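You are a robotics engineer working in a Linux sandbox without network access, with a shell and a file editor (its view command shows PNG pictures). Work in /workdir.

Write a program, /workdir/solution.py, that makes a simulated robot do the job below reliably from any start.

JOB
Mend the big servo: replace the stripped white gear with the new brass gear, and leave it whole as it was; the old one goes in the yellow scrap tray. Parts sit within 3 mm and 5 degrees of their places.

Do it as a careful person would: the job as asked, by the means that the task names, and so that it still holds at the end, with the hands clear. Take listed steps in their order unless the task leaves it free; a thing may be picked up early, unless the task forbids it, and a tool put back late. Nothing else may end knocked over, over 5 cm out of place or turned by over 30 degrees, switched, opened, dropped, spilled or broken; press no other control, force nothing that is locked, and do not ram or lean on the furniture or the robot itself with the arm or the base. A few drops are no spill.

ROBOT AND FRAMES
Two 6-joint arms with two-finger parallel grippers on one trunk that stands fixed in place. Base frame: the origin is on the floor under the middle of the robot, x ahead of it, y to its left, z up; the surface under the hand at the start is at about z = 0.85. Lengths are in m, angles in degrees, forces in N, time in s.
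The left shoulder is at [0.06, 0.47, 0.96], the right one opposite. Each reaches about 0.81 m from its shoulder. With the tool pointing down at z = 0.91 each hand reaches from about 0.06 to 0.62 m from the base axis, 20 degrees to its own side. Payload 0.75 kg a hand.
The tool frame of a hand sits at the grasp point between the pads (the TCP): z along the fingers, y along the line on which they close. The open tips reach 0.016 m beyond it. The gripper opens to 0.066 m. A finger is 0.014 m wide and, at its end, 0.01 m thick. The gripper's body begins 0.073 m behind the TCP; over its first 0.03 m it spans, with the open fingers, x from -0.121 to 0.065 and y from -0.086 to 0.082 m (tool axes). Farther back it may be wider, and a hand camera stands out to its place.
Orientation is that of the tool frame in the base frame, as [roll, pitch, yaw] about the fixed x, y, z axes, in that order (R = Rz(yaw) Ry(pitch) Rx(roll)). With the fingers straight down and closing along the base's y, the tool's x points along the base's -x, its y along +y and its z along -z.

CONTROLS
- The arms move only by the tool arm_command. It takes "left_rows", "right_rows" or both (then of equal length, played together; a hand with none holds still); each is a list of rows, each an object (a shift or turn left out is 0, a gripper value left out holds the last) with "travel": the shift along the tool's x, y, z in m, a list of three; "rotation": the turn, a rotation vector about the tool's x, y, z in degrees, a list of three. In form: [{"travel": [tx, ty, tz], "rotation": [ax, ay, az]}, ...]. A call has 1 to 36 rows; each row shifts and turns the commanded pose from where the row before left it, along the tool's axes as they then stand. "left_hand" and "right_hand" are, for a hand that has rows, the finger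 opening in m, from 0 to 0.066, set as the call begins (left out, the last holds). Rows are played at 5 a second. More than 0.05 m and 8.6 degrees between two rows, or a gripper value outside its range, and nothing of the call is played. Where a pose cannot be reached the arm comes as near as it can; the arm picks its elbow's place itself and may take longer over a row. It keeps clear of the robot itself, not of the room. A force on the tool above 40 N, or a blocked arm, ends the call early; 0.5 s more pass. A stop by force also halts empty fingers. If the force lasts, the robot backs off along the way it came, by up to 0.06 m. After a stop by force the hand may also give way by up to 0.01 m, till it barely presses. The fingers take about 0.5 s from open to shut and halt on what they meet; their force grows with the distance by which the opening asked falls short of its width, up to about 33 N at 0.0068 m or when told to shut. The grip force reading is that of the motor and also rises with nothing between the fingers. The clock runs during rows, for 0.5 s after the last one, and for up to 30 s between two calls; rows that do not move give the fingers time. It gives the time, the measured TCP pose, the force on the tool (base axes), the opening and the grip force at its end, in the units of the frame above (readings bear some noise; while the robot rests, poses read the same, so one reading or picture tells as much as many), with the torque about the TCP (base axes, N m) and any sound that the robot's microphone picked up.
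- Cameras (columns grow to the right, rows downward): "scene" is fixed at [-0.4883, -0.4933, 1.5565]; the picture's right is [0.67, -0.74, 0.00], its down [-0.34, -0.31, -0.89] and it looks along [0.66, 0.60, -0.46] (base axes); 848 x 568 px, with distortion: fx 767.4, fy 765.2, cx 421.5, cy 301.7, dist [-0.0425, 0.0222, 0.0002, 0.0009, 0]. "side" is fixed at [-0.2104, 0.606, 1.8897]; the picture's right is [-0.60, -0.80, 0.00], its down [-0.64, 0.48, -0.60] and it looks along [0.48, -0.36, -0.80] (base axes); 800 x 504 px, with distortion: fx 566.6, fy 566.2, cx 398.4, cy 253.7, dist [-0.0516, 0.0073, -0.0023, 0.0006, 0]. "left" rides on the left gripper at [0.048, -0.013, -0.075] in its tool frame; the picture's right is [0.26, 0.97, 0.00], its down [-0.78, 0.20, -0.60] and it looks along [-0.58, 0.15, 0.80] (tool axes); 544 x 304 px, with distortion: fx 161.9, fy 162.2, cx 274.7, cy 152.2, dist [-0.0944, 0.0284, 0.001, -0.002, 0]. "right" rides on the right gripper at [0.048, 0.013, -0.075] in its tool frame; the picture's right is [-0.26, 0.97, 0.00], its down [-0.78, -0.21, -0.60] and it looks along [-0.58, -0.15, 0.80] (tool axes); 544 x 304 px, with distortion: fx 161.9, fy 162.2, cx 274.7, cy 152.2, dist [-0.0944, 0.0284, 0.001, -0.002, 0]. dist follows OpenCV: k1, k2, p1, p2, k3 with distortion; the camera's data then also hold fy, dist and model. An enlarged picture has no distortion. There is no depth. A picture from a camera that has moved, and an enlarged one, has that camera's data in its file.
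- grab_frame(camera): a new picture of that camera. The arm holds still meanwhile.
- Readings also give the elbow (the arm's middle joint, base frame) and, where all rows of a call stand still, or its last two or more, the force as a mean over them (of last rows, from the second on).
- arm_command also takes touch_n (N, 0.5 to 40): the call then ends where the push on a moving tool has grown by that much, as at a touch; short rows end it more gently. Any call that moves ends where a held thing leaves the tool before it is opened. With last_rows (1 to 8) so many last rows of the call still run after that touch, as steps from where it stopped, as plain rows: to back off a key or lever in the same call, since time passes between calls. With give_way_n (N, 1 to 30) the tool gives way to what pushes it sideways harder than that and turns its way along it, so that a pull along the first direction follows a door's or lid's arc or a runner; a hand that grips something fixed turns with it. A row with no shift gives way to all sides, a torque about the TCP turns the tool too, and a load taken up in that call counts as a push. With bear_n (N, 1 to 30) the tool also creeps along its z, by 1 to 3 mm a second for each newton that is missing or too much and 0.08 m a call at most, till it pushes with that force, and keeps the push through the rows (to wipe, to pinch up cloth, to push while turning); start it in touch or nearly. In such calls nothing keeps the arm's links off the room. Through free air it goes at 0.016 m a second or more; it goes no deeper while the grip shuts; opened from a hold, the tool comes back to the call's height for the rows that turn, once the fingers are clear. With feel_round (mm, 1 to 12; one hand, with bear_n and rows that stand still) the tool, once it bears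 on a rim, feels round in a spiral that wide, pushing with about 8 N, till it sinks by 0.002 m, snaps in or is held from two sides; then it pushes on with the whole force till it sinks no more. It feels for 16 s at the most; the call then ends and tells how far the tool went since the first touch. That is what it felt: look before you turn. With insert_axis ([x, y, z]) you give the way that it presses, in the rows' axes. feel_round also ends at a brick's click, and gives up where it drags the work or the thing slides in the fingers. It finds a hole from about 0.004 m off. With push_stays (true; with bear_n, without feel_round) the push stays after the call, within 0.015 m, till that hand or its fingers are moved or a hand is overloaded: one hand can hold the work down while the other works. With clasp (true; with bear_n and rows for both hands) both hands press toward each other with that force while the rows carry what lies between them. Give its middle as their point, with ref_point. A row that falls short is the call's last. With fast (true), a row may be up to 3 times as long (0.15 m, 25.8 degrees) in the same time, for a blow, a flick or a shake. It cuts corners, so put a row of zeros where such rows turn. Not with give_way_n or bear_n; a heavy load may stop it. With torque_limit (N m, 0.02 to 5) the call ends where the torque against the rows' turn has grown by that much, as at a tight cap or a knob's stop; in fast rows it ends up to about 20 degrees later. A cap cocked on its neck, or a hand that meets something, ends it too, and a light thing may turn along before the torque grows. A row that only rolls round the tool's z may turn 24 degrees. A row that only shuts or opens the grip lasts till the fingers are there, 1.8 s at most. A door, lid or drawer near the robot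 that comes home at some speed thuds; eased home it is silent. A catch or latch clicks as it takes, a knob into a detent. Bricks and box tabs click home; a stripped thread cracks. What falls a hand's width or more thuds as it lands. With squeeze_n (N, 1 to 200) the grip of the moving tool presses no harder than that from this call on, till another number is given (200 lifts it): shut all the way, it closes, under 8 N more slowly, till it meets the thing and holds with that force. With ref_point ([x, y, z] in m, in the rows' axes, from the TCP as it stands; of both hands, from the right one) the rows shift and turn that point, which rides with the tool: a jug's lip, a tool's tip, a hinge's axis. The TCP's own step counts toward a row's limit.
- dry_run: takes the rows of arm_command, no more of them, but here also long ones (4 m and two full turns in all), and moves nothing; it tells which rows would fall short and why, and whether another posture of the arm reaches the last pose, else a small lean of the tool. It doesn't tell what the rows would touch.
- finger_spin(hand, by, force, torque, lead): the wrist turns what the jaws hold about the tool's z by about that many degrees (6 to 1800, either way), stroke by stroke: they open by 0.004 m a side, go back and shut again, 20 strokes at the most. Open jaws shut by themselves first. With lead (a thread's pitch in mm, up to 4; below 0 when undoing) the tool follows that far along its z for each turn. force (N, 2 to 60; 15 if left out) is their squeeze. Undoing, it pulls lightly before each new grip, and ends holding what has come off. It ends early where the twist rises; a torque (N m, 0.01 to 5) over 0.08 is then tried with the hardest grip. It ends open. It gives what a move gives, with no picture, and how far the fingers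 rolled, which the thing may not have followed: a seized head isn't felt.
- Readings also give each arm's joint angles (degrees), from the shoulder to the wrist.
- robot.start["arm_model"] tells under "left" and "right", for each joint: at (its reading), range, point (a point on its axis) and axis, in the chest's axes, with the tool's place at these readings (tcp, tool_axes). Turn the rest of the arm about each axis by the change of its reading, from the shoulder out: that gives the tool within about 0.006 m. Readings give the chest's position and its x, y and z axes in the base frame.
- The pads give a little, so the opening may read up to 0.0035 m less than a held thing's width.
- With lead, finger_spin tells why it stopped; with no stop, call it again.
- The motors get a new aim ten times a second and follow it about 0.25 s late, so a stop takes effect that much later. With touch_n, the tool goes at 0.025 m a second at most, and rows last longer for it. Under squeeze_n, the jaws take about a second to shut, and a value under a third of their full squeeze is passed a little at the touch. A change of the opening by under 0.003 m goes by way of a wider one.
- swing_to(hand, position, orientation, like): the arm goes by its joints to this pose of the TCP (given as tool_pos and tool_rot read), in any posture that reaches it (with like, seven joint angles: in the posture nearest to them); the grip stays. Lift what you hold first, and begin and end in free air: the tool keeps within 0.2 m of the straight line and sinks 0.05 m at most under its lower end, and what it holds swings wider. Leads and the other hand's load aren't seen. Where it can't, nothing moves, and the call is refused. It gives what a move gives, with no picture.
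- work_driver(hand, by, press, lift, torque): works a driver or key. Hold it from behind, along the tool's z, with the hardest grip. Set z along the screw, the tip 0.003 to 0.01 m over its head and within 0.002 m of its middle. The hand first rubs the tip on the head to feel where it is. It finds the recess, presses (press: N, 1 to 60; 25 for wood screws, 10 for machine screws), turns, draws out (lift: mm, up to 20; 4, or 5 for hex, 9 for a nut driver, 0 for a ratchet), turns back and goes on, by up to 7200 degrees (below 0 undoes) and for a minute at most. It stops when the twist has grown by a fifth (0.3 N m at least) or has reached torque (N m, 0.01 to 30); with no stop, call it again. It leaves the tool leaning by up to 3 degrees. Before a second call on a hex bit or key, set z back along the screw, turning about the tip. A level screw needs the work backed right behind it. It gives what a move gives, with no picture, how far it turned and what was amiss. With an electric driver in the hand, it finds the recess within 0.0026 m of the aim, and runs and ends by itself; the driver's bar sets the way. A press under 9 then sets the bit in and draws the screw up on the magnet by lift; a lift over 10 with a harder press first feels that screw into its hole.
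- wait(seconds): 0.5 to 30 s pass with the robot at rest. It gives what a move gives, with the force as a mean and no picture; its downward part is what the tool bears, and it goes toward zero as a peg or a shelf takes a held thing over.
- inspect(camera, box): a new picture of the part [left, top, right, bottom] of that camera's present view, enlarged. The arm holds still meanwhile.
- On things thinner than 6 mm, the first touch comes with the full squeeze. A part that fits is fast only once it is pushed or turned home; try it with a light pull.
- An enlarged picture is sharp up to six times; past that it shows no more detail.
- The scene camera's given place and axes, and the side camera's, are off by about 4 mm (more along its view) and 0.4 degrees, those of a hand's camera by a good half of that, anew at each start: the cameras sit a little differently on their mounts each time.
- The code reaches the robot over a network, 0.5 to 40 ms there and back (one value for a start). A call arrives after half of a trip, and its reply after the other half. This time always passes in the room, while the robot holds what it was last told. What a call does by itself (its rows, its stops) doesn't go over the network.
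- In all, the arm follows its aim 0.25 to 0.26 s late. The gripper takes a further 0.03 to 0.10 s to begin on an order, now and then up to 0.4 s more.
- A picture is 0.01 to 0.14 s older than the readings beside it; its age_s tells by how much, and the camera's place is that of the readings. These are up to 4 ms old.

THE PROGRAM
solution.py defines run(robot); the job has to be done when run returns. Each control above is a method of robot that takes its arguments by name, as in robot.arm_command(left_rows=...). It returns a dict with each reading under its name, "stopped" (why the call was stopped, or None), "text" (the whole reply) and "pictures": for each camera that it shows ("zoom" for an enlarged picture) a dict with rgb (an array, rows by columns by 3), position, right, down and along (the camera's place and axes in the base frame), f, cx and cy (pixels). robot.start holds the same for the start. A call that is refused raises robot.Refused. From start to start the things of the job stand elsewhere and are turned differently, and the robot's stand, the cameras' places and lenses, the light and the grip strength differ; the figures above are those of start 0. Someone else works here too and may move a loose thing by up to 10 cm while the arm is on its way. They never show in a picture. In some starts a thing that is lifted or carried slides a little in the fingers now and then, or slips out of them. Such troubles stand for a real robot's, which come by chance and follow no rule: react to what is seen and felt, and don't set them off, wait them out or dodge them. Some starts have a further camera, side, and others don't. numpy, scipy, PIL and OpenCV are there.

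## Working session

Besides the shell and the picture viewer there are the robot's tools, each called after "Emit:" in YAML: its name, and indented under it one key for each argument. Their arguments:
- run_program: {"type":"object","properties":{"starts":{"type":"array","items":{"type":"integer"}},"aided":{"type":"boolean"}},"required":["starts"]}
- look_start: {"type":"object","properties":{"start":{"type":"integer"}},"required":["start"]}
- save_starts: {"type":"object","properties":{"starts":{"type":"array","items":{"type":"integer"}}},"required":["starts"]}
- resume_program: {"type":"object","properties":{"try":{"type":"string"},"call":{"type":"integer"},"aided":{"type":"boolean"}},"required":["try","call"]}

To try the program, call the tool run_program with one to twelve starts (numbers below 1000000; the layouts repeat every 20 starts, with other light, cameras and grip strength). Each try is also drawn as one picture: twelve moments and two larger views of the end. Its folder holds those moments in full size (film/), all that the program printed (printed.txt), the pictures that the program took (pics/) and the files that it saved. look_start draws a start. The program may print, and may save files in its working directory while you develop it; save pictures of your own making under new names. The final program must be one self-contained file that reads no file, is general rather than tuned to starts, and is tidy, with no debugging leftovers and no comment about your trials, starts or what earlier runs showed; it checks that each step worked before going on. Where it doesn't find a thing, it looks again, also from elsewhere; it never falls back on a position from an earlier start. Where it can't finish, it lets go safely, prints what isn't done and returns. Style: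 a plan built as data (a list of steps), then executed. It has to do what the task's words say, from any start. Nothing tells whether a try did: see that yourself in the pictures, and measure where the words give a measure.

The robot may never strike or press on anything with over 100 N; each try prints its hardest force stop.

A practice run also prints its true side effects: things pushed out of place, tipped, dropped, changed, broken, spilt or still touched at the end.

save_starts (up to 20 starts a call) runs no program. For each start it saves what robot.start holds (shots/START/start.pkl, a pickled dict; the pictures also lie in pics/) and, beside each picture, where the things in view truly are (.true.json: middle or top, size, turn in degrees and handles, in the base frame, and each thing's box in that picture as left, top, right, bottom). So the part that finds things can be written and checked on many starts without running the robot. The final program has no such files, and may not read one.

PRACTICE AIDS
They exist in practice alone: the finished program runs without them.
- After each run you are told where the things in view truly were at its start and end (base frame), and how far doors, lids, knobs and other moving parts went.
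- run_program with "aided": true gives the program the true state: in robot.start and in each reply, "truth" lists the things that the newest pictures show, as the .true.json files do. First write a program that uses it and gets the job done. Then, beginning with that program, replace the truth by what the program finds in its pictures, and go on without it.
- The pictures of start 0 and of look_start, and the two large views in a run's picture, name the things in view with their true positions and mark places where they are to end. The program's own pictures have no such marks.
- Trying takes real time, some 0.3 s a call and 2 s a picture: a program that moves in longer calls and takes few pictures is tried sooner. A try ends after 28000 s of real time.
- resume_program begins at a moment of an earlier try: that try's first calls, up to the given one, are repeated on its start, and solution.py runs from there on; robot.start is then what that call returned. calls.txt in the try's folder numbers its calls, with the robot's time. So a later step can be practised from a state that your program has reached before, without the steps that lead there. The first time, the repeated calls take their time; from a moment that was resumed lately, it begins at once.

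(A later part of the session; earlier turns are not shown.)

```bash
cd /workdir && ls && wc -l src/*.py && cat build.sh
```

```text
an.py
build.sh
cal1.py
cal2.py
cal3.py
cal4.py
cal5.py
cs.py
cv1.py
dev0.py
devtools.py
ed.py
fs.py
hv.py
kin.py
mc.py
misses.py
mont.py
off.py
pics
plot.py
rt.py
runs
sec.sh
shots
slides.py
solution.py
src
src_023
src_026
src_027
src_old
start0
summ.py
t.py
t_trial.py
tr.sh
v
vis.py
   99 src/a_geom.py
  105 src/b_model.py
   45 src/b_parts.py
  277 src/c_vision.py
  130 src/d_arm.py
   86 src/e_hand.py
   54 src/f_bench.py
  115 src/g_things.py
  173 src/h_scene.py
  152 src/i_choice.py
  288 src/j_job.py
 1524 total
#!/bin/sh
# usage: build.sh [extra dev files]
cd /workdir && cat src/*.py "$@" > solution.py
```

```bash
cd /workdir && cat src/a_geom.py src/b_model.py src/b_parts.py
```

```text
from itertools import product

import cv2
import numpy as np
from scipy.ndimage import binary_closing, binary_opening, distance_transform_edt, gaussian_filter1d, map_coordinates
from scipy.spatial import ConvexHull
from scipy.spatial.transform import Rotation

MM = 0.001
UP = np.array([0.0, 0.0, 1.0])


class Trouble(Exception):
    """Something did not work out."""


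# ---------------------------------------------------------------- poses

def pose(position=(0, 0, 0), rotation=None):
    T = np.eye(4)
    T[:3, 3] = position
    if rotation is not None:
        T[:3, :3] = rotation
    return T


def turn(axis, degrees):
    return Rotation.from_euler(axis, degrees, degrees=True).as_matrix()


def from_rotvec(v):
    return Rotation.from_rotvec(v).as_matrix()


def to_rotvec(R):
    return Rotation.from_matrix(R).as_rotvec()


def apply(T, points):
    return np.asarray(points) @ T[:3, :3].T + T[:3, 3]


def carried(poses, points):
    """The points as each of the poses places them."""
    return np.einsum('gij,pj->gpi', poses[:, :3, :3], points) + poses[:, None, :3, 3]


def inverse(T):
    return pose(-T[:3, :3].T @ T[:3, 3], T[:3, :3].T)


def shifted(T, by):
    return pose(T[:3, 3] + by, T[:3, :3])


def toward(heading):
    return turn('z', heading)[:, 0]


def yaw_of(T):
    return np.degrees(np.arctan2(T[1, 0] - T[0, 1], T[0, 0] + T[1, 1]))


def tilt_of(T):
    return np.degrees(np.arccos(np.clip(T[2, 2], -1, 1)))


def lean_of(T):
    """How far a hand leans about its closing axis, toward its camera's side."""
    return np.degrees(np.arctan2(-T[..., 2, 0], -T[..., 2, 2]))


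def wrapped(angle, period=360.0):
    return (angle + period / 2) % period - period / 2


def length(v):
    return float(np.linalg.norm(v))


def between(A, B, share):
    return pose(A[:3, 3] + share * (B[:3, 3] - A[:3, 3]),
                from_rotvec(share * to_rotvec(B[:3, :3] @ A[:3, :3].T)) @ A[:3, :3])


def apart(A, B):
    """Distance in m and in degrees."""
    return length(B[:3, 3] - A[:3, 3]), np.degrees(length(to_rotvec(B[:3, :3] @ A[:3, :3].T)))


def lack(values, wanted, unit):
    """A cost that grows with the square of what the values fall short by."""
    return (np.maximum(wanted - values, 0) / unit) ** 2


def millimetres(*values):
    return np.array(values, float) * MM


# ---------------------------------------------------------------- the things, measured in mm

class Shape:
    """Convex pieces of one tone. With no tone it only hides others; a flat marking hides nothing."""

    def __init__(self, name, pieces, tone=None, weight=1.0, seen_where=None):
        self.name, self.pieces, self.tone, self.weight, self.seen_where = name, pieces, tone, weight, seen_where
        corners = np.concatenate(pieces)
        self.solid = np.ptp(corners[:, 2]) > 0
        if self.solid:
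            self.faces = np.unique(ConvexHull(corners).equations.round(7), axis=0)

    def placed(self, T):
        return [apply(T, piece) for piece in self.pieces]

    def moved(self, T):
        seen_where = self.seen_where and (lambda points: self.seen_where(apply(inverse(T), points)))
        return Shape(self.name, self.placed(T), self.tone, self.weight, seen_where)

    def blends_with(self, other):
        """Whether this shape's edge is lost where the other lies behind it."""
        if self.solid and other.solid and self.tone == other.tone:
            return True
        return other.name in {'blue': ('finger',), 'brass': ('tray', 'small wheel', 'pinion')}.get(self.tone, ())

    def gap(self, T, points):
        """How far the points lie outside this shape, when it stands at T."""
        return (apply(inverse(T), points) @ self.faces[:, :3].T + self.faces[:, 3]).max(-1)

    def hides(self, T, eye, points):
        """Which of the points lie clearly behind this shape, when it stands at T."""
        if not self.solid:
            return np.zeros(len(points), bool)
        eye, points = apply(inverse(T), eye), apply(inverse(T), points)
        distance = np.linalg.norm(points - eye, axis=1)
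        rate = (points - eye) @ self.faces[:, :3].T / distance[:, None]
        crossing = -(self.faces[:, :3] @ eye + self.faces[:, 3]) / np.where(abs(rate) > 1e-9, rate, 1e-9)
        enters = np.where(rate < -1e-9, crossing, 0).max(1)
        leaves = np.where(rate >= -1e-9, crossing, np.inf).min(1)
        return (enters < leaves) & (enters < distance - 3 * MM)


def prism(outline, *levels):
    return np.array([[x, y, z] for z in levels for x, y in outline], float) * MM


def box(half_x, y0, y1, *levels):
    return prism([(-half_x, y0), (half_x, y0), (half_x, y1), (-half_x, y1)], *levels)


def disc(x, y, radius, *levels, corners=24):
    angles = np.arange(corners) * 2 * np.pi / corners
    return prism(np.stack([x + radius * np.cos(angles), y + radius * np.sin(angles)], 1), *levels)


def toothed(count, root, tip, root_half, tip_half, *levels):
    tooth = np.array([(root_half, root - 0.2), (tip_half, tip), (-tip_half, tip), (-root_half, root - 0.2)])
    return [disc(0, 0, root, *levels, corners=2 * count)] + [
        prism(tooth @ turn('z', 360 * k / count)[:2, :2].T, *levels) for k in range(count)]


def lattice(xs, ys, zs):
    return np.array(list(product(xs, ys, zs)), float) * MM


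def standing(shapes, T):
    return [(shape, T) for shape in shapes]


def corners_of(shapes, T=np.eye(4)):
    return np.concatenate([piece for shape in shapes for piece in shape.placed(T)])


def pieces_of(pairs):
    return [piece for shape, T in pairs for piece in shape.placed(T)]


def finger(side, opening):
    """In the grip frame: the tool's axes, set midway between the edges of the two fingertips."""
    corners = [(-5.15, 0, 0), (5.15, 0, 0), (5.15, 0.5, 0),
               (-19.8, 4, -41), (12.8, 4, -41), (12.8, 20, -41), (-19.8, 20, -41)]
    return (np.array(corners) * MM + [0, opening / 2, 0]) * [1, side, 1]


def fingers(opening):
    return [Shape('finger', [finger(side, opening)], 'dark', seen_where=lambda p: p[:, 2] > -28 * MM)
            for side in (1, -1)]


def finger_roots(opening):
    root = prism([(-24, 4), (15, 4), (15, 46), (-24, 46)], -38, -62) + [0, opening / 2, 0]
    return [Shape('finger', [root * [1, side, 1]]) for side in (1, -1)]


def hand_skin(opening):
    """Points all over the fingers, their rail, the camera, the motor and the wrist."""
    tip, knuckle = lattice((-6, 6), (0, 4), (0,)), lattice((-37, 22), (5, 27), (-62,))
    one = np.concatenate([tip + share * (knuckle - tip) for share in np.linspace(0, 1, 7)]) + [0, opening / 2, 0]
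    return np.concatenate([one, one * [1, -1, 1],
                           lattice((-30, 28), (-86, -57, -28, 0, 28, 57, 86), (-85, -120)),
                           lattice((65,), (-35, -10, 15), (-90, -112)),
                           lattice((-70, -100, -128), (-28, 0, 28), (-115, -165)),
                           disc(0, 0, 38, -170, -245, corners=8)])


# The servo's frame has its origin amid the top of the blue case, with the output shaft toward -y.
# A loose part's frame has its origin amid its underside.

BENCH = -50 * MM
PLATE = 6 * MM
SHAFT = (0, -19)
PIN = (0, 1.1)
SIDES = (1, -1)

PLATES = [Shape('plate', [box(42, -62, 62, -44, -50)]), Shape('plate', [lattice((-53, -9), (93, 137), (-44, -50))])]
MOUNT = ([Shape('block', [box(15, 38 * end, 50.1 * end, -20.5, -44)], 'pale',
                seen_where=lambda points: abs(points[:, 1]) > 39 * MM) for end in SIDES]
         + [Shape('screw', [disc(8.06 * side, 44.33 * end, 3.04, -20)], 'dark') for side in SIDES for end in SIDES]
         + [Shape('screw', [disc(32.3 * side, 52.3 * end, 3.47, -44)], 'grey') for side in SIDES for end in SIDES]
         + [Shape('case', [box(19, -38, 38, -0.1, -44)]), Shape('spare pin', [disc(-31, 115, 3, -30, -44, corners=8)])]
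         + PLATES)
WORKS = ([Shape('top', [box(18.6, -37.6, 37.6, 0)], 'blue'),
          Shape('pinion', [disc(0, 18.5, 4.3, 8, 16)]),
          Shape('output gear', [disc(*SHAFT, 14.7, 0.5, 7.5)])]
         + [Shape('dowel', [disc(14 * side, 33.1, 2.1, 0, 4.2)], 'not blue', 0.5) for side in SIDES])
OUTPUT_SHAFT = [Shape('shaft', [disc(*SHAFT, 4, 7.5, 34)])]

COVER = [Shape('cover', [box(19, -38, 38, 0, 24)], 'dark', 0.4),
         Shape('lid', [box(18.93, -38, 38, 24)], 'blue'),
         Shape('hole', [disc(0, -19.15, 4.6, 24.05)], 'not blue')]
HORN = ([Shape('horn', [np.concatenate([disc(0, 0, 16, 7.8, 15.3, corners=48), disc(0, 0, 15.3, 16, corners=48)])],
               'red'),
         Shape('hub', [disc(0, 0, 8, 0, 8)]),
         Shape('hole', [disc(0, 0, 4.2, -0.01)], 'dark')]
        + [Shape('hole', [disc(11.05 * np.sin(a), 11.05 * np.cos(a), 0.97, 16.01, corners=12)], 'dark')
           for a in np.arange(6) * np.pi / 3])
TRAY = [Shape('tray', [np.concatenate([disc(32 * side, 42 * end, radius, level, corners=16) for side in SIDES
                                       for end in SIDES for radius, level in ((6.5, 0), (8, 25))])], 'yellow')]
TRAY_FLOOR = 4 * MM
TRAY_WALLS = ([Shape('wall', [lattice((37 * side, 40 * side), (-50, 50), (0, 25))]) for side in SIDES]
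              + [Shape('wall', [box(40, 47 * end, 50 * end, 0, 25)]) for end in SIDES])


def gear(tone):
    return [Shape('wheel', toothed(30, 12.49, 13.93, 0.88, 0.39, 7.96, 16), tone),
            Shape('hole', [disc(0, 0, 1.88, 16)], 'dark'),
            Shape('hole', [disc(0, 0, 1.88, 0)], 'dark'),
            Shape('small wheel', [disc(0, 0, 6, 0, 8)])]
```

```bash
cd /workdir && cat src/c_vision.py
```

```text
# ---------------------------------------------------------------- pictures

def tone_map(rgb, tone):
    """A picture in which things of that tone are brighter than what lies round them."""
    r, g, b = rgb[..., 0], rgb[..., 1], rgb[..., 2]
    if tone == 'dark':
        return -(r + g + b) / 3
    if tone == 'blue':
        return b - r
    if tone == 'not blue':
        return r - b
    if tone == 'red':
        return r - g
    if tone == 'white':
        return 2 * np.minimum(r, b) - r
    if tone == 'grey':
        return 100 * (b + 15) / (r + 25)
    if tone == 'pale':
        return b - 0.6 * r
    if tone == 'yellow':
        share = cv2.GaussianBlur((g - b) / (g + b + 20), (0, 0), 0.8)
        return 200 * np.clip(share / np.percentile(share, 99.5), 0.36, 0.6)
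    return 0.8 * g - 1.2 * b


def colour_mask(rgb, colour):
    """The pixels of that colour, judged against the wood that fills most of a wide picture."""
    smooth = cv2.GaussianBlur(rgb, (0, 0), 0.7) + 4
    warm = smooth[(smooth[..., 0] > 1.15 * smooth[..., 2]) & (smooth[..., 0] > smooth[..., 1])]
    r, g, b = np.moveaxis(smooth / np.median(warm if len(warm) else smooth[0], axis=0), -1, 0)
    return {'wood': (r > 0.8 * b) & (r > 0.35),
            'red': (r > 1.6 * g) & (r > 1.3 * b),
            'yellow': (g > 1.28 * b) & (g > 0.85 * r),
            'white': (r < 0.83 * b) & (b > 0.8),
            'black': (r < 0.83 * b) & (r < 0.5)}[colour]


class View:
    """One picture without distortion, and where its camera stood."""

    def __init__(self, picture, place=None):
        self.f, self.centre = picture['f'], np.array([picture['cx'], picture['cy']])
        rgb = picture['rgb']
        if 'dist' in picture:
            given = np.array([[self.f, 0, self.centre[0]], [0, picture['fy'], self.centre[1]], [0, 0, 1]])
            square = np.array([[self.f, 0, self.centre[0]], [0, self.f, self.centre[1]], [0, 0, 1]])
            rgb = cv2.undistort(np.ascontiguousarray(rgb), given, np.array(picture['dist'], float), None, square)
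        self.rgb = rgb.astype(np.float32)
        self.size = np.array(rgb.shape[1::-1])
        self.place = camera_place(picture) if place is None else place
        self.tones = {}

    def tone(self, name):
        if name not in self.tones:
            self.tones[name] = tone_map(self.rgb, name)
        return self.tones[name]

    def project(self, points):
        local = apply(inverse(self.place), points)
        return self.centre + self.f * local[..., :2] / np.maximum(local[..., 2:], 0.004)

    def depth(self, point):
        return float((point - self.place[:3, 3]) @ self.place[:3, 2])

    def shows(self, pixels, margin=0):
        return np.all((pixels >= margin) & (pixels <= self.size - 1 - margin), axis=-1)

    def on_level(self, pixels, z):
        """Where the rays through these pixels meet the level z."""
        flat = (np.asarray(pixels, float) - self.centre) / self.f
        rays = np.concatenate([flat, np.ones_like(flat[..., :1])], -1) @ self.place[:3, :3].T
        return self.place[:3, 3] + rays * (z - self.place[2, 3]) / np.minimum(rays[..., 2:], -1e-3)

    def mask(self, pieces, grow=0):
        """The pixels that these convex pieces (corners in the room) cover."""
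        canvas = np.zeros(self.size[::-1], np.uint8)
        for piece in pieces:
            hull = cv2.convexHull(np.clip(self.project(piece), -4000, 4000).astype(np.float32))
            cv2.fillConvexPoly(canvas, np.round(hull * 16).astype(np.int32), 1, shift=4)
        if grow:
            canvas = cv2.dilate(canvas, cv2.getStructuringElement(cv2.MORPH_ELLIPSE, (2 * grow + 1,) * 2))
        return canvas.astype(bool)

    def patches(self, mask, level, smallest, largest):
        """The places on that level of the mask's patches of a fitting size."""
        _, _, stats, middles = cv2.connectedComponentsWithStats(mask.astype(np.uint8))
        return [point for point, (_, _, width, height, area) in zip(self.on_level(middles[1:], level), stats[1:])
                for pixel in [self.depth(point) / self.f]
                if smallest < np.sqrt(area) * pixel and max(width, height) * pixel < largest]

    def pick(self, image, pixels):
        index = np.clip(np.round(pixels).astype(int), 0, self.size - 1)
        return image[index[..., 1], index[..., 0]]


def camera_place(picture):
    axes = np.array([picture['right'], picture['down'], picture['along']]).T
    return pose(picture['position'], Rotation.from_matrix(axes).as_matrix())


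class Camera:
    """A camera that stands fixed in the room."""

    def __init__(self, robot, name):
        self.robot, self.name, self.lens = robot, name, robot.start['pictures'][name]
        self.place = camera_place(self.lens)

    def look(self, points=None, zoom=6.0):
        """A new picture that holds these points, enlarged as far as they allow."""
        size = np.array(self.lens['rgb'].shape[1::-1], float)
        low, high = np.zeros(2), size
        if points is not None:
            local = apply(inverse(self.place), np.reshape(points, (-1, 3)))
            flat = np.clip(local[:, :2] / np.maximum(local[:, 2:], 0.01), -1.8, 1.8)
            square = np.minimum((flat ** 2).sum(1, keepdims=True), 3.0)
            k1, k2 = self.lens.get('dist', [0, 0])[:2]
            pixels = self.lens['f'] * flat * (1 + k1 * square + k2 * square ** 2) + [self.lens['cx'], self.lens['cy']]
            low, high = np.clip(pixels.min(0) - 6, 0, size), np.clip(pixels.max(0) + 6, 0, size)
            half = np.maximum(high - low, size / zoom) / 2
            middle = np.clip((low + high) / 2, half, size - half)
            low, high = middle - half, middle + half
        reply = self.robot.inspect(camera=self.name, box=[int(round(v)) for v in (*low, *high)])
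        return View(reply['pictures']['zoom'], self.place)


# ---------------------------------------------------------------- fitting a model's outline to pictures

class Outline:
    """The points of one shape's silhouette that a view can show; others are (shape, pose) pairs round it."""

    def __init__(self, view, shape, T, others, spacing):
        ends = []
        for piece in shape.pieces:
            pixels = view.project(apply(T, piece)).astype(np.float32)
            hull = cv2.convexHull(pixels, clockwise=False, returnPoints=False)[:, 0]
            ends.append(np.stack([piece[hull], piece[np.roll(hull, -1)]], 1))
        ends = np.concatenate(ends)
        pixels = view.project(apply(T, ends))
        along = pixels[:, 1] - pixels[:, 0]
        spans = np.linalg.norm(along, axis=1) + 1e-9
        total = np.concatenate([[0], np.cumsum(spans)])
        marks = np.arange(spacing / 2, total[-1], min(spacing, total[-1] / 12))
        edge = np.searchsorted(total, marks) - 1
        share = ((marks - total[edge]) / spans[edge])[:, None]
        points = ends[edge, 0] + share * (ends[edge, 1] - ends[edge, 0])
        normals = np.stack([along[edge, 1], -along[edge, 0]], 1) / spans[edge, None]
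        pixels = view.project(apply(T, points))
        keep = view.shows(pixels, 4)
        alike = pieces_of([(other, place) for other, place in others if shape.blends_with(other)])
        if alike or len(shape.pieces) > 1:
            keep &= ~view.pick(view.mask(alike + shape.placed(T)), pixels + 2.5 * normals)
        across = normals @ view.place[:3, :2].T * 1.2 * MM
        probes = apply(T, points) + np.array([across, -across])
        for other, place in others:
            keep &= ~other.hides(place, view.place[:3, 3], probes.reshape(-1, 3)).reshape(2, -1).any(0)
        if shape.seen_where is not None:
            keep &= shape.seen_where(points)
        self.view, self.shape = view, shape
        self.points, self.normals, self.pixels = points[keep], normals[keep], pixels[keep]

    def slopes(self, offsets, blur):
        """How steeply the shape's tone falls outward, at these offsets along each normal."""
        sideways = self.normals[:, ::-1] * [1, -1]
        grid = (self.pixels[:, None, None] + offsets[None, :, None, None] * self.normals[:, None, None]
                + np.array([-1.0, 0.0, 1.0])[None, None, :, None] * sideways[:, None, None])
        values = map_coordinates(self.view.tone(self.shape.tone), [grid[..., 1], grid[..., 0]],
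                                 order=1, mode='nearest').mean(-1)
        step = offsets[1] - offsets[0]
        return -gaussian_filter1d(values, blur / step, axis=1, order=1, mode='nearest') / step

    def search(self, reach):
        """Finds the edge near each point; sets its pixel and how far it is trusted."""
        offsets = np.arange(-reach - 3, reach + 3.01, 0.5)
        slopes = self.slopes(offsets, 0.8 + reach / 15)
        peaks = np.zeros_like(slopes)
        middle = slopes[:, 1:-1]
        peaks[:, 1:-1] = middle * ((middle >= slopes[:, :-2]) & (middle > slopes[:, 2:]))
        nearness = np.exp(-0.5 * (offsets / reach) ** 2) * (abs(offsets) <= reach)
        best = np.clip(np.argmax(peaks * nearness, axis=1), 1, len(offsets) - 2)
        rows = np.arange(len(best))
        before, top, after = slopes[rows, best - 1], slopes[rows, best], slopes[rows, best + 1]
        fraction = np.clip(0.5 * (before - after) / np.minimum(before - 2 * top + after, -1e-6), -0.5, 0.5)
        self.found = self.pixels + (offsets[best] + 0.5 * fraction)[:, None] * self.normals
        strength = (peaks * (nearness > 0))[rows, best]
        self.trust = np.clip((strength - 0.8) / 2.5, 0, 1)


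def outlines(views, shapes, T, others, spacing=3.0):
    """The visible silhouettes of a model at pose T."""
    lines = [Outline(view, shape, T, [(s, T) for s in shapes if s is not shape] + list(others), spacing)
             for view in views for shape in shapes if shape.tone]
    return [line for line in lines if len(line.points)]


def slide(view, shapes, T, others, reach):
    """Moves T across the view, by up to reach pixels, to where its outline meets the most edges."""
    steps = np.arange(-reach, reach + 1, max(1.0, reach / 25))
    shifts = np.stack(np.meshgrid(steps, steps), -1).reshape(-1, 2)
    votes = np.zeros(len(shifts))
    free = ~view.mask([piece for shape, place in others if shape.name == 'finger' for piece in shape.placed(place)], 3)
    for outline in outlines([view], shapes, T, [], spacing=5.0):
        smooth = cv2.GaussianBlur(view.tone(outline.shape.tone), (0, 0), 1.0 + reach / 25)
        slope = np.stack(np.gradient(smooth)[::-1], -1) * free[..., None]
        slope /= np.linalg.norm(slope, axis=-1, keepdims=True) + 2.0
        pixels = outline.pixels[:, None] + shifts[None]
        fall = -np.einsum('psk,pk->ps', view.pick(slope, pixels), outline.normals) * view.shows(pixels)
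        votes += outline.shape.weight * (np.maximum(fall, 0) ** 2).sum(0)
    best = shifts[np.argmax(votes * (1 - 0.1 * (shifts ** 2).sum(1) / reach ** 2))]
    return shifted(T, view.place[:3, :2] @ best * view.depth(T[:3, 3]) / view.f)


class Fit:
    """A model's pose, and the share and count of the points of its visible outline that lie on edges of the picture.

    `holes` counts such points round its holes, less those that lie on no edge.
    """

    def __init__(self, T, support=0.0, count=0, holes=0):
        self.T, self.support, self.count, self.holes = T, support, count, holes

    def score(self):
        return self.support * self.count

    def good(self, support=0.6, count=25):
        return self.support >= support and self.count >= count


def fit(views, shapes, T, others=(), reaches=(8, 5, 3, 2), shift_sd=0.01, turn_sd=(5, 5, 5), prior=None):
    """Refines T so that the model's outline lies on the pictures' edges; it is held loosely to the prior."""
    prior = T if prior is None else prior
    stiffness = 1 / np.concatenate([np.broadcast_to(shift_sd, 3), np.radians(turn_sd)]) ** 2
    for reach in reaches:
        lines = outlines(views, shapes, T, others)
        if not lines:
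            return Fit(T)
        for line in lines:
            line.search(reach)
        trust = np.concatenate([line.trust * line.shape.weight for line in lines])
        for step in range(5):
            misses, rows = [], []
            for line in lines:
                points, view = apply(T, line.points), line.view
                pixels = view.project(points)
                misses.append(np.sum((line.found - pixels) * line.normals, 1))
                pull = np.concatenate([view.f * line.normals,
                                       -np.sum((pixels - view.centre) * line.normals, 1)[:, None]], 1)
                pull = pull @ view.place[:3, :3].T / ((points - view.place[:3, 3]) @ view.place[:3, 2])[:, None]
                rows.append(np.concatenate([pull, np.cross(points - T[:3, 3], pull)], 1))
            gap, J = np.concatenate(misses), np.concatenate(rows)
            weight = trust / (1 + (gap / (reach * (0.5 if step < 2 else 0.25))) ** 2) ** 2
            drift = np.concatenate([T[:3, 3] - prior[:3, 3], to_rotvec(T[:3, :3] @ prior[:3, :3].T)])
            change = np.linalg.solve(J.T @ (J * weight[:, None]) + np.diag(stiffness),
                                     J.T @ (weight * gap) - stiffness * drift)
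            T = pose(T[:3, 3] + change[:3], from_rotvec(change[3:]) @ T[:3, :3])
    hits = (abs(gap) < 1.2) & (np.concatenate([line.trust for line in lines]) > 0.2)
    shapes = [line.shape for line in lines for _ in line.points]
    return Fit(T, float(np.average(hits, weights=[shape.weight for shape in shapes])), int(hits.sum()),
               sum(1 if hit else -1 for hit, shape in zip(hits, shapes) if shape.name == 'hole'))


def locate(view, shapes, T, others, within, turn_sd=(5, 5, 5), enough=0.9):
    """Fits a model that may stand up to within from T, from several first guesses if need be."""
    reach = max(int(within * view.f / view.depth(T[:3, 3])), 4)
    spread = np.ptp(np.clip(view.project(corners_of(shapes, T)), 0, view.size), axis=0).max()
    reaches = [wide for wide in (28, 20, 14) if wide < 0.7 * reach * spread / view.f] + [10, 7, 5, 3, 2]
    leans = [np.zeros(3), *(0.7 * np.diag(turn_sd)), *(-0.7 * np.diag(turn_sd))]
    best = Fit(T)
    for lean in leans:
        guess = slide(view, shapes, pose(T[:3, 3], from_rotvec(np.radians(lean)) @ T[:3, :3]), others, reach)
        found = fit([view], shapes, guess, others, reaches, within, turn_sd, prior=T)
        if found.score() > best.score():
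            best = found
        if best.good(enough):
            break
    return best
```

```bash
cd /workdir && cat src/d_arm.py src/e_hand.py src/f_bench.py src/g_things.py
```

```text
# ---------------------------------------------------------------- moving an arm

class Linkage:
    """The six joints of one arm."""

    JOINTS = [0, 1, 3, 4, 5, 6]

    def __init__(self, model, chest):
        self.zero = np.radians(np.array(model['at'])[self.JOINTS])
        self.limits = np.radians(np.array(model['range'])[self.JOINTS])
        self.points = apply(chest, np.array(model['point'])[self.JOINTS])
        axes = np.array(model['axis'])[self.JOINTS] @ chest[:3, :3].T
        self.axes = axes / np.linalg.norm(axes, axis=1, keepdims=True)
        self.tool = chest @ pose(model['tcp'], Rotation.from_matrix(np.array(model['tool_axes']).T).as_matrix())

    def forward(self, angles):
        """The tool's pose, and how it changes with each joint."""
        T, axes, points = np.eye(4), [], []
        turns = from_rotvec(self.axes * (angles - self.zero)[:, None])
        for axis, point, R in zip(self.axes, self.points, turns):
            axes.append(T[:3, :3] @ axis)
            points.append(apply(T, point))
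            T = T @ pose(point - R @ point, R)
        T = T @ self.tool
        return T, np.vstack([np.cross(axes, T[:3, 3] - np.array(points)).T, np.array(axes).T])

    def solve(self, T, angles):
        """The joint angles, near the given ones, that bring the tool to T or closest to it."""
        for _ in range(30):
            now, J = self.forward(angles)
            error = np.concatenate([T[:3, 3] - now[:3, 3], to_rotvec(T[:3, :3] @ now[:3, :3].T)])
            if abs(error).max() < 1e-6:
                break
            step = np.linalg.solve(J.T @ J + 1e-5 * np.eye(6), J.T @ error)
            angles = angles + step * min(1.0, 0.3 / (abs(step).max() + 1e-12))
            angles = np.clip(angles, self.limits[:, 0], self.limits[:, 1])
        return angles


class Arm:
    """Moves one arm to poses as its motors read them.

    A joint only turns once its aim leads it by some slack, so that is added in the direction of travel.
    The sag that is left is learnt from where each move ends.
    """

    WRIST, BOTH_LINKS = millimetres(0, 0, -216), 0.606
    SLACK = np.radians([0.1, 0.7, 0.4, 0.12, 0.25, 0.15])
    STIFFNESS = 320
    NOTICED = np.radians([0.04, 0.1, 0.15, 0.1, 0.15, 0.2])

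    def __init__(self, robot, side):
        self.robot, self.side, self.heard = robot, side, []
        start = robot.start
        self.linkage = Linkage(start['arm_model'][side], pose(start['chest position'], np.array(start['chest axes']).T))
        self.shoulder = self.linkage.points[1]
        self.note(start)
        self.aim = self.tool
        self.sag, self.ways = np.zeros(6), np.zeros(6)

    def note(self, reply):
        self.reply = reply
        self.heard += [line for line in reply['text'].split('\n') if line.startswith('heard')]
        rotation = Rotation.from_euler('xyz', reply[self.side + '_tool_rot'], degrees=True).as_matrix()
        self.tool = pose(reply[self.side + '_tool_pos'], rotation)
        self.opening = reply[self.side + '_gripper_width']
        read = np.radians(np.array(reply[self.side + '_joint angles'])[Linkage.JOINTS])
        self.angles = self.linkage.solve(self.tool, read)
        return reply

    def play(self, aims, **options):
        """Takes the aim through these poses."""
        rows = []
        for aim in aims:
            distance, angle = apart(self.aim, aim)
            count = int(max(distance / 0.045, angle / 8)) + 1
            for target in [between(self.aim, aim, (k + 1) / count) for k in range(count)]:
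                step = inverse(self.aim) @ target
                rows.append({'travel': step[:3, 3].round(7).tolist(),
                             'rotation': np.degrees(to_rotvec(step[:3, :3])).round(5).tolist()})
                self.aim = target
        for first in range(0, len(rows), 36):
            reply = self.note(self.robot.arm_command(**{self.side + '_rows': rows[first:first + 36]}, **options))
            if reply['stopped']:
                self.aim = self.tool
                raise Trouble(f'the {self.side} arm stopped: {reply["stopped"]}')

    def follow(self, poses, learn=0.6, **options):
        """Takes the tool through these poses."""
        aims, angles = [], self.angles
        for T in poses:
            before, angles = angles, self.linkage.solve(T, angles)
            share = np.clip(abs(angles - before) * len(poses) / self.NOTICED - 0.5, 0, 1)
            self.ways += share * (np.sign(angles - before) - self.ways)
            aims.append(self.linkage.forward(angles + self.sag + self.SLACK * self.ways)[0])
        self.play(aims + aims[-1:], **options)
        self.sag += learn * np.clip(angles - self.angles, -0.03, 0.03)

    def push(self, sag):
        """Roughly the force that comes of the change from that sag, if the tool has not given way to it."""
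        shift = length(self.linkage.forward(self.angles)[1][:3] @ (self.sag - sag))
        return self.STIFFNESS * shift / max(length(self.tool[:3, 3] - self.shoulder), 0.35) ** 2

    def bearing(self, T):
        out = T[..., :2, 3] - self.shoulder[:2]
        return np.degrees(np.arctan2(out[..., 1], out[..., 0]))

    def wrist(self, T):
        """With the hand at T: the wrist's distance from the shoulder, its bend, and the roll of the last joint."""
        out = T[..., :3, :3] @ self.WRIST + T[..., :3, 3] - self.shoulder
        distance = np.linalg.norm(out, axis=-1, keepdims=True)
        out /= distance
        above = (UP - out * out[..., 2:]) / np.sqrt(1 - out[..., 2:] ** 2)
        straight = np.minimum(distance / self.BOTH_LINKS, 1)
        forearm = np.einsum('...ij,...i->j...', T[..., :3, :3], out * straight - above * np.sqrt(1 - straight ** 2))
        return distance[..., 0], np.degrees(np.arccos(forearm[2])), np.degrees(np.arctan2(-forearm[1], -forearm[0]))

    def roll(self, T):
        return self.wrist(T)[2]

    def course(self, A, B, step=0.02):
        """Poses along the straight way from A to B; the wrist rolls round the side on which it has no stop."""
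        spin = self.roll(B) - self.roll(A) + wrapped(self.bearing(B) - self.bearing(A))
        unspun = pose(B[:3, 3], turn('z', -spin) @ B[:3, :3])
        distance, angle = apart(A, unspun)
        count = int(max(distance / step, np.hypot(angle, spin) / 6)) + 1
        poses = [between(A, unspun, (k + 1) / count) for k in range(count)]
        return [pose(T[:3, 3], turn('z', spin * (k + 1) / count) @ T[:3, :3]) for k, T in enumerate(poses)]


# ---------------------------------------------------------------- the working hand

TIPS = pose(millimetres(3, -1.3, 16))
WIDE_OPEN = 0.066
EMPTY = 5 * MM


def grip_rotation(heading, lean):
    """Fingers down, the camera's side toward the heading, and the wrist leaning that way (or back, below 0)."""
    return turn('z', heading) @ turn('y', lean) @ np.diag([1.0, -1.0, -1.0])


class Hand:
    """The left hand, moved by its grip frame. What its camera sees corrects what the motors read."""

    def __init__(self, robot):
        self.arm, self.camera = Arm(robot, 'left'), Camera(robot, 'left')
        self.mount = inverse(self.arm.tool) @ self.camera.place
        self.tips, self.offset, self.twist = TIPS, np.zeros(3), np.eye(3)

    @property
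    def pose(self):
        T = self.arm.tool @ self.tips
        return pose(T[:3, 3] + self.offset, self.twist @ T[:3, :3])

    @property
    def eye(self):
        return self.pose @ inverse(self.tips) @ self.mount

    def as_read(self, G):
        return pose(G[:3, 3] - self.offset, self.twist.T @ G[:3, :3]) @ inverse(self.tips)

    def correct(self, seen, true):
        """Takes up the error by which a fixed thing was seen off its place."""
        G, T = true @ inverse(seen) @ self.pose, self.arm.tool @ self.tips
        self.offset, self.twist = G[:3, 3] - T[:3, 3], G[:3, :3] @ T[:3, :3].T

    def shapes(self, eye=None):
        """The fingers as they stand now, or as they stood when the camera was there."""
        G = self.pose if eye is None else eye @ inverse(self.mount) @ self.tips
        return standing(fingers(self.arm.opening) + finger_roots(self.arm.opening), G)

    def look(self, points=None, zoom=6.0):
        self.camera.place = self.eye
        return self.camera.look(points, zoom)

    def look_at_fingers(self):
        return self.look(corners_of(fingers(WIDE_OPEN), self.pose), 2)

    def calibrate(self, views):
        """Measures where the open fingertips lie before the camera, against the brightest of several backgrounds."""
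        view = views[-1]
        view.rgb = np.max([other.rgb for other in views], 0)
        found = locate(view, fingers(self.arm.opening), self.pose, [], 8 * MM, (0.1, 0.1, 0.1), 0.8)
        if not found.good(0.6):
            raise Trouble('the fingertips were not made out')
        self.tips = self.tips @ inverse(self.pose) @ found.T

    def stretch(self, grips):
        """How hard it is for the arm to hold each of these poses; 0 is at ease."""
        distance, bend, roll = self.arm.wrist(pose(-self.offset) @ grips)
        return (lack(0.57, distance, 3 * MM) + lack(0.585, distance, 0.7 * MM)
                + lack(bend, 25, 1.5) + lack(118, bend, 1) + lack(157, abs(roll), 1))

    def follow(self, grips, **options):
        self.arm.follow([self.as_read(G) for G in grips], **options)

    def move(self, G, step=0.02, **options):
        self.follow(self.arm.course(self.pose, G, step), **options)

    def reach(self, G, within, tries=4):
        """Moves, and corrects until the hand is there; height may be off three times as far."""
        sag = self.arm.sag.copy()
        for _ in range(tries):
            miss = G[:3, 3] - self.pose[:3, 3]
            if length(miss[:2]) < within and abs(miss[2]) < 3 * within and apart(G, self.pose)[1] < 1:
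                return
            self.move(G)
            if self.arm.push(sag) > 20:
                self.arm.sag = sag
                raise Trouble('something is in the way of the hand')

    def open_to(self, opening, rows=3):
        self.arm.play([self.arm.aim] * rows, left_hand=min(opening, WIDE_OPEN))


# ---------------------------------------------------------------- room on the bench

def gaps(clouds, known):
    """How near each cloud of points comes to the known shapes."""
    return np.min([shape.gap(T, clouds).min(1) for shape, T in known if shape.solid and shape not in PLATES], 0)


class Bench:
    """A map of the bench top round the servo.

    Whatever hides its wood is taken to be tall, but to lean back from the front edge as an easel does.
    """

    CELL, SPAN, EASEL = 5 * MM, 0.4, np.radians(56)

    def __init__(self, servo):
        self.level = servo[2, 3] + BENCH
        self.corner = servo[:2, 3] - self.SPAN
        steps = np.arange(0, 2 * self.SPAN, self.CELL)
        xs, ys = np.meshgrid(self.corner[0] + steps, self.corner[1] + steps, indexing='ij')
        self.cells = np.stack([xs, ys, np.full_like(xs, self.level)], -1)
        self.wood, self.other = np.zeros((2, *xs.shape), bool)
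        self.room = self.bare = np.full(xs.shape, self.SPAN)
        self.ground = self.level + PLATE * np.any([shape.gap(servo, self.cells + UP * MM) < 0 for shape in PLATES], 0)
        self.front = self.corner[0]

    def note(self, view, known):
        """Adds what a wide picture from the hand shows above the knuckles and beside the known shapes."""
        pixels = view.project(self.cells)
        seen = view.shows(pixels, 2) & (pixels[..., 1] < 0.65 * view.size[1])
        seen &= ~view.pick(view.mask(pieces_of(known), 5), pixels)
        wood = view.pick(colour_mask(view.rgb, 'wood'), pixels)
        self.wood |= seen & wood
        self.other |= seen & ~wood
        front = int(np.median(np.argmax(self.wood, 0)[self.wood.any(0)]))
        self.front = self.corner[0] + front * self.CELL
        behind_edge = self.cells[..., 0] > self.front + 20 * MM
        tall = binary_closing(binary_opening(self.other & behind_edge, np.ones((3, 3))), np.ones((7, 7)))
        self.room = (distance_transform_edt(~tall) - distance_transform_edt(tall)) * self.CELL
        self.bare = distance_transform_edt(self.wood & ~self.other) * self.CELL

    def at(self, layer, points):
        index = np.clip(np.round((points[..., :2] - self.corner) / self.CELL).astype(int), 0, len(layer) - 1)
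        return layer[index[..., 0], index[..., 1]]

    def crowding(self, poses, points, known, margin):
        """How badly points that ride with each pose crowd the bench and what stands on it; 0 is at ease."""
        points = carried(poses, points)
        x, _, z = np.moveaxis(points - [self.front, 0, self.level], -1, 0)
        room = np.maximum(self.at(self.room, points), z * np.cos(self.EASEL) - x * np.sin(self.EASEL))
        return (lack(room.min(1), 30 * MM, 4 * MM) + lack(gaps(points, known), margin, 0.08 * margin)
                + lack((points[..., 2] - self.at(self.ground, points)).min(1), 0.4 * margin, 0.05 * margin))


# ---------------------------------------------------------------- the loose things

LEANS = (-38, 48)


def landing(grip, spare):
    """How a part that is so gripped can best be stood down: quarter turns from upright, and the hand's lean."""
    across = abs(grip[2, 1]) > 0.7
    lean = lean_of(turn('y', 90 * across) @ grip[:3, :3])
    return min((turns, np.clip(wrapped(lean + by), *LEANS))
               for turns, by in ((2 * across, 0), (1, 90), (1, -90), (2, 180))
               if LEANS[0] - spare <= wrapped(lean + by) <= LEANS[1] + spare)


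class Thing:
    """Something loose: its model, its colour, and the ways in which it can come to rest.

    It looks the same after a turn by its period, and a fit finds its turn from about `catch` degrees off.
    Its outline also stays the same after a half turn about each of `flips`; only its holes tell those poses apart.
    It is on the 'bench', in the 'hand', in the 'tray', seated on the 'servo', 'askew' on top of it, or 'lost'.
    """

    def __init__(self, name, shapes, colour, period, catch, tilts=(), flips='', support=0.7):
        self.name, self.shapes, self.colour, self.support = name, shapes, colour, support
        self.period, self.catch, self.tilts = period, catch, tilts
        self.corners = corners_of(shapes)
        self.size = np.ptp(self.corners, axis=0).max()
        body = corners_of(shapes[:1])
        self.middle = (body.min(0) + body.max(0)) / 2
        self.flips = [pose(self.middle, turn(axis, 180)) @ pose(-self.middle) for axis in flips]
        self.where, self.pose = 'lost', None

    def lowest(self, T):
        return apply(T, self.corners)[:, 2].min()

    def resting(self, rotation, point, level):
        """Its pose when it lies on that level, so turned, with its middle over the point."""
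        return pose([*(point - rotation @ self.middle)[:2], level - self.lowest(pose(rotation=rotation))], rotation)

    def rests(self):
        """The rotations in which it may be found: first the upright ones, then the others."""
        yaw = 0 if self.pose is None else yaw_of(self.pose)
        spins = wrapped(np.arange(0, self.period, 2 * self.catch), self.period)
        return ([turn('z', yaw + spin) for spin in sorted(spins, key=abs)],
                [turn('z', way) @ turn(*tilt) for tilt in self.tilts for way in range(0, 360, 20)])

    def locate(self, view, T, others, within, turn_sd):
        if self.period > 20:
            return locate(view, self.shapes, T, others, within, turn_sd, 0.8)
        tries = [locate(view, self.shapes, T @ pose(rotation=turn('z', phase)), others, within, turn_sd, 0.0)
                 for phase in np.array([0, 1, -1]) * self.period / 3]
        return max(tries, key=Fit.score)

    def unflipped(self, view, found, others):
        """The fit, or one with the same outline whose holes match the picture clearly better."""
        flipped = [fit([view], self.shapes, found.T @ flip, others, (4, 3, 2), 2 * MM, (2, 2, 2))
                   for flip in self.flips]
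        return max([found] + [other for other in flipped if other.good(self.support) and other.holes > found.holes + 8],
                   key=lambda other: other.holes)


class Part(Thing):
    """A part of the servo, and how it is best gripped and fitted.

    Its way leads down to its seat, as (shift along the servo, height); its bore engages at the height `entry`.
    Its grips are listed as they differ from the best one.
    """

    def __init__(self, *thing, seat, way, entry, pinch, heading, lean, width, grips, snaps=True, **more):
        super().__init__(*thing, **more)
        self.seat, self.entry = pose(millimetres(*seat)), entry * MM
        self.way = [millimetres(0, aside, height) for aside, height in way]
        self.pinch, self.heading, self.lean, self.width = millimetres(*pinch), heading, lean, width * MM
        self.snaps, self.in_hand = snaps, None
        self.options = np.array(list(grips))
        self.grips = np.array([self.grip(*option) for option in self.options])
        self.turns = np.array([landing(grip, 5)[0] for grip in self.grips])

    def grip(self, heading=0, lean=0, along=0, across=0):
        """The hand's pose in the part's frame, for a grip that differs by so much from the best one."""
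        R = turn('y', across) @ grip_rotation(self.heading + heading, self.lean + lean)
        return pose(self.pinch + millimetres(0, along, 0) + 5 * MM * R[:, 2], R)

    def grips_at(self, T):
        """The numbers of the grips that come from above when it lies at T, and those grips kept off the ground."""
        grips = T @ self.grips
        usable = np.flatnonzero((abs(grips[:, 2, 1]) < 0.45) & (abs(lean_of(grips) - np.mean(LEANS)) < 48))
        grips = grips[usable]
        grips[:, 2, 3] = np.maximum(grips[:, 2, 3], self.lowest(T) + 2 * MM + 5 * MM * abs(grips[:, 2, 0]))
        return usable, inverse(T) @ grips

    def next_grips(self, T):
        """Some of the grips that bring it on furthest when it lies at T."""
        if tilt_of(T) < 20:
            return [self.grip()]
        usable, grips = self.grips_at(T)
        grips = grips[np.lexsort((abs((T @ grips)[:, 2, 1]).round(1), self.turns[usable]))]
        return grips[:4]


def servo_parts():
    leans = range(-180, 180, 10)
    as_disc = dict(pinch=(0, 0, 12), tilts=[('x', 44), ('x', 90)], flips='x',
                   grips=list(product(range(-180, 180, 12), leans, [0], [0])))
    as_gear = dict(as_disc, seat=(*PIN, 0.3), way=[(5, 48), (5, 27), (5, 23), (0, 21.5)], entry=19, snaps=False,
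                   heading=90, lean=20)
    return (Part('horn', HORN, 'red', 60, 8, seat=(*SHAFT, 26.5), way=[(0, 21.5), (0, 15), (0, 10.5)], entry=8,
                 heading=-90, lean=-10, width=30.5, **as_disc),
            Part('cover', COVER, 'black', 360, 10, support=0.65, tilts=[('x', 90), ('y', 90)], flips='xyz',
                 seat=(0, 0, 0), way=[(25, 48), (0, 44), (0, 22), (0, 14.5)], entry=12, pinch=(0, -11, 17),
                 heading=-90, lean=-10, width=37.4, grips=product((-180, 0), leans, (0, -14, 24, 38), (0, 90))),
            Part('white gear', gear('white'), 'white', 12, 6, support=0.45, width=24.8, **as_gear),
            Part('brass gear', gear('brass'), 'yellow', 12, 6, support=0.62, width=25.5, **as_gear))
```

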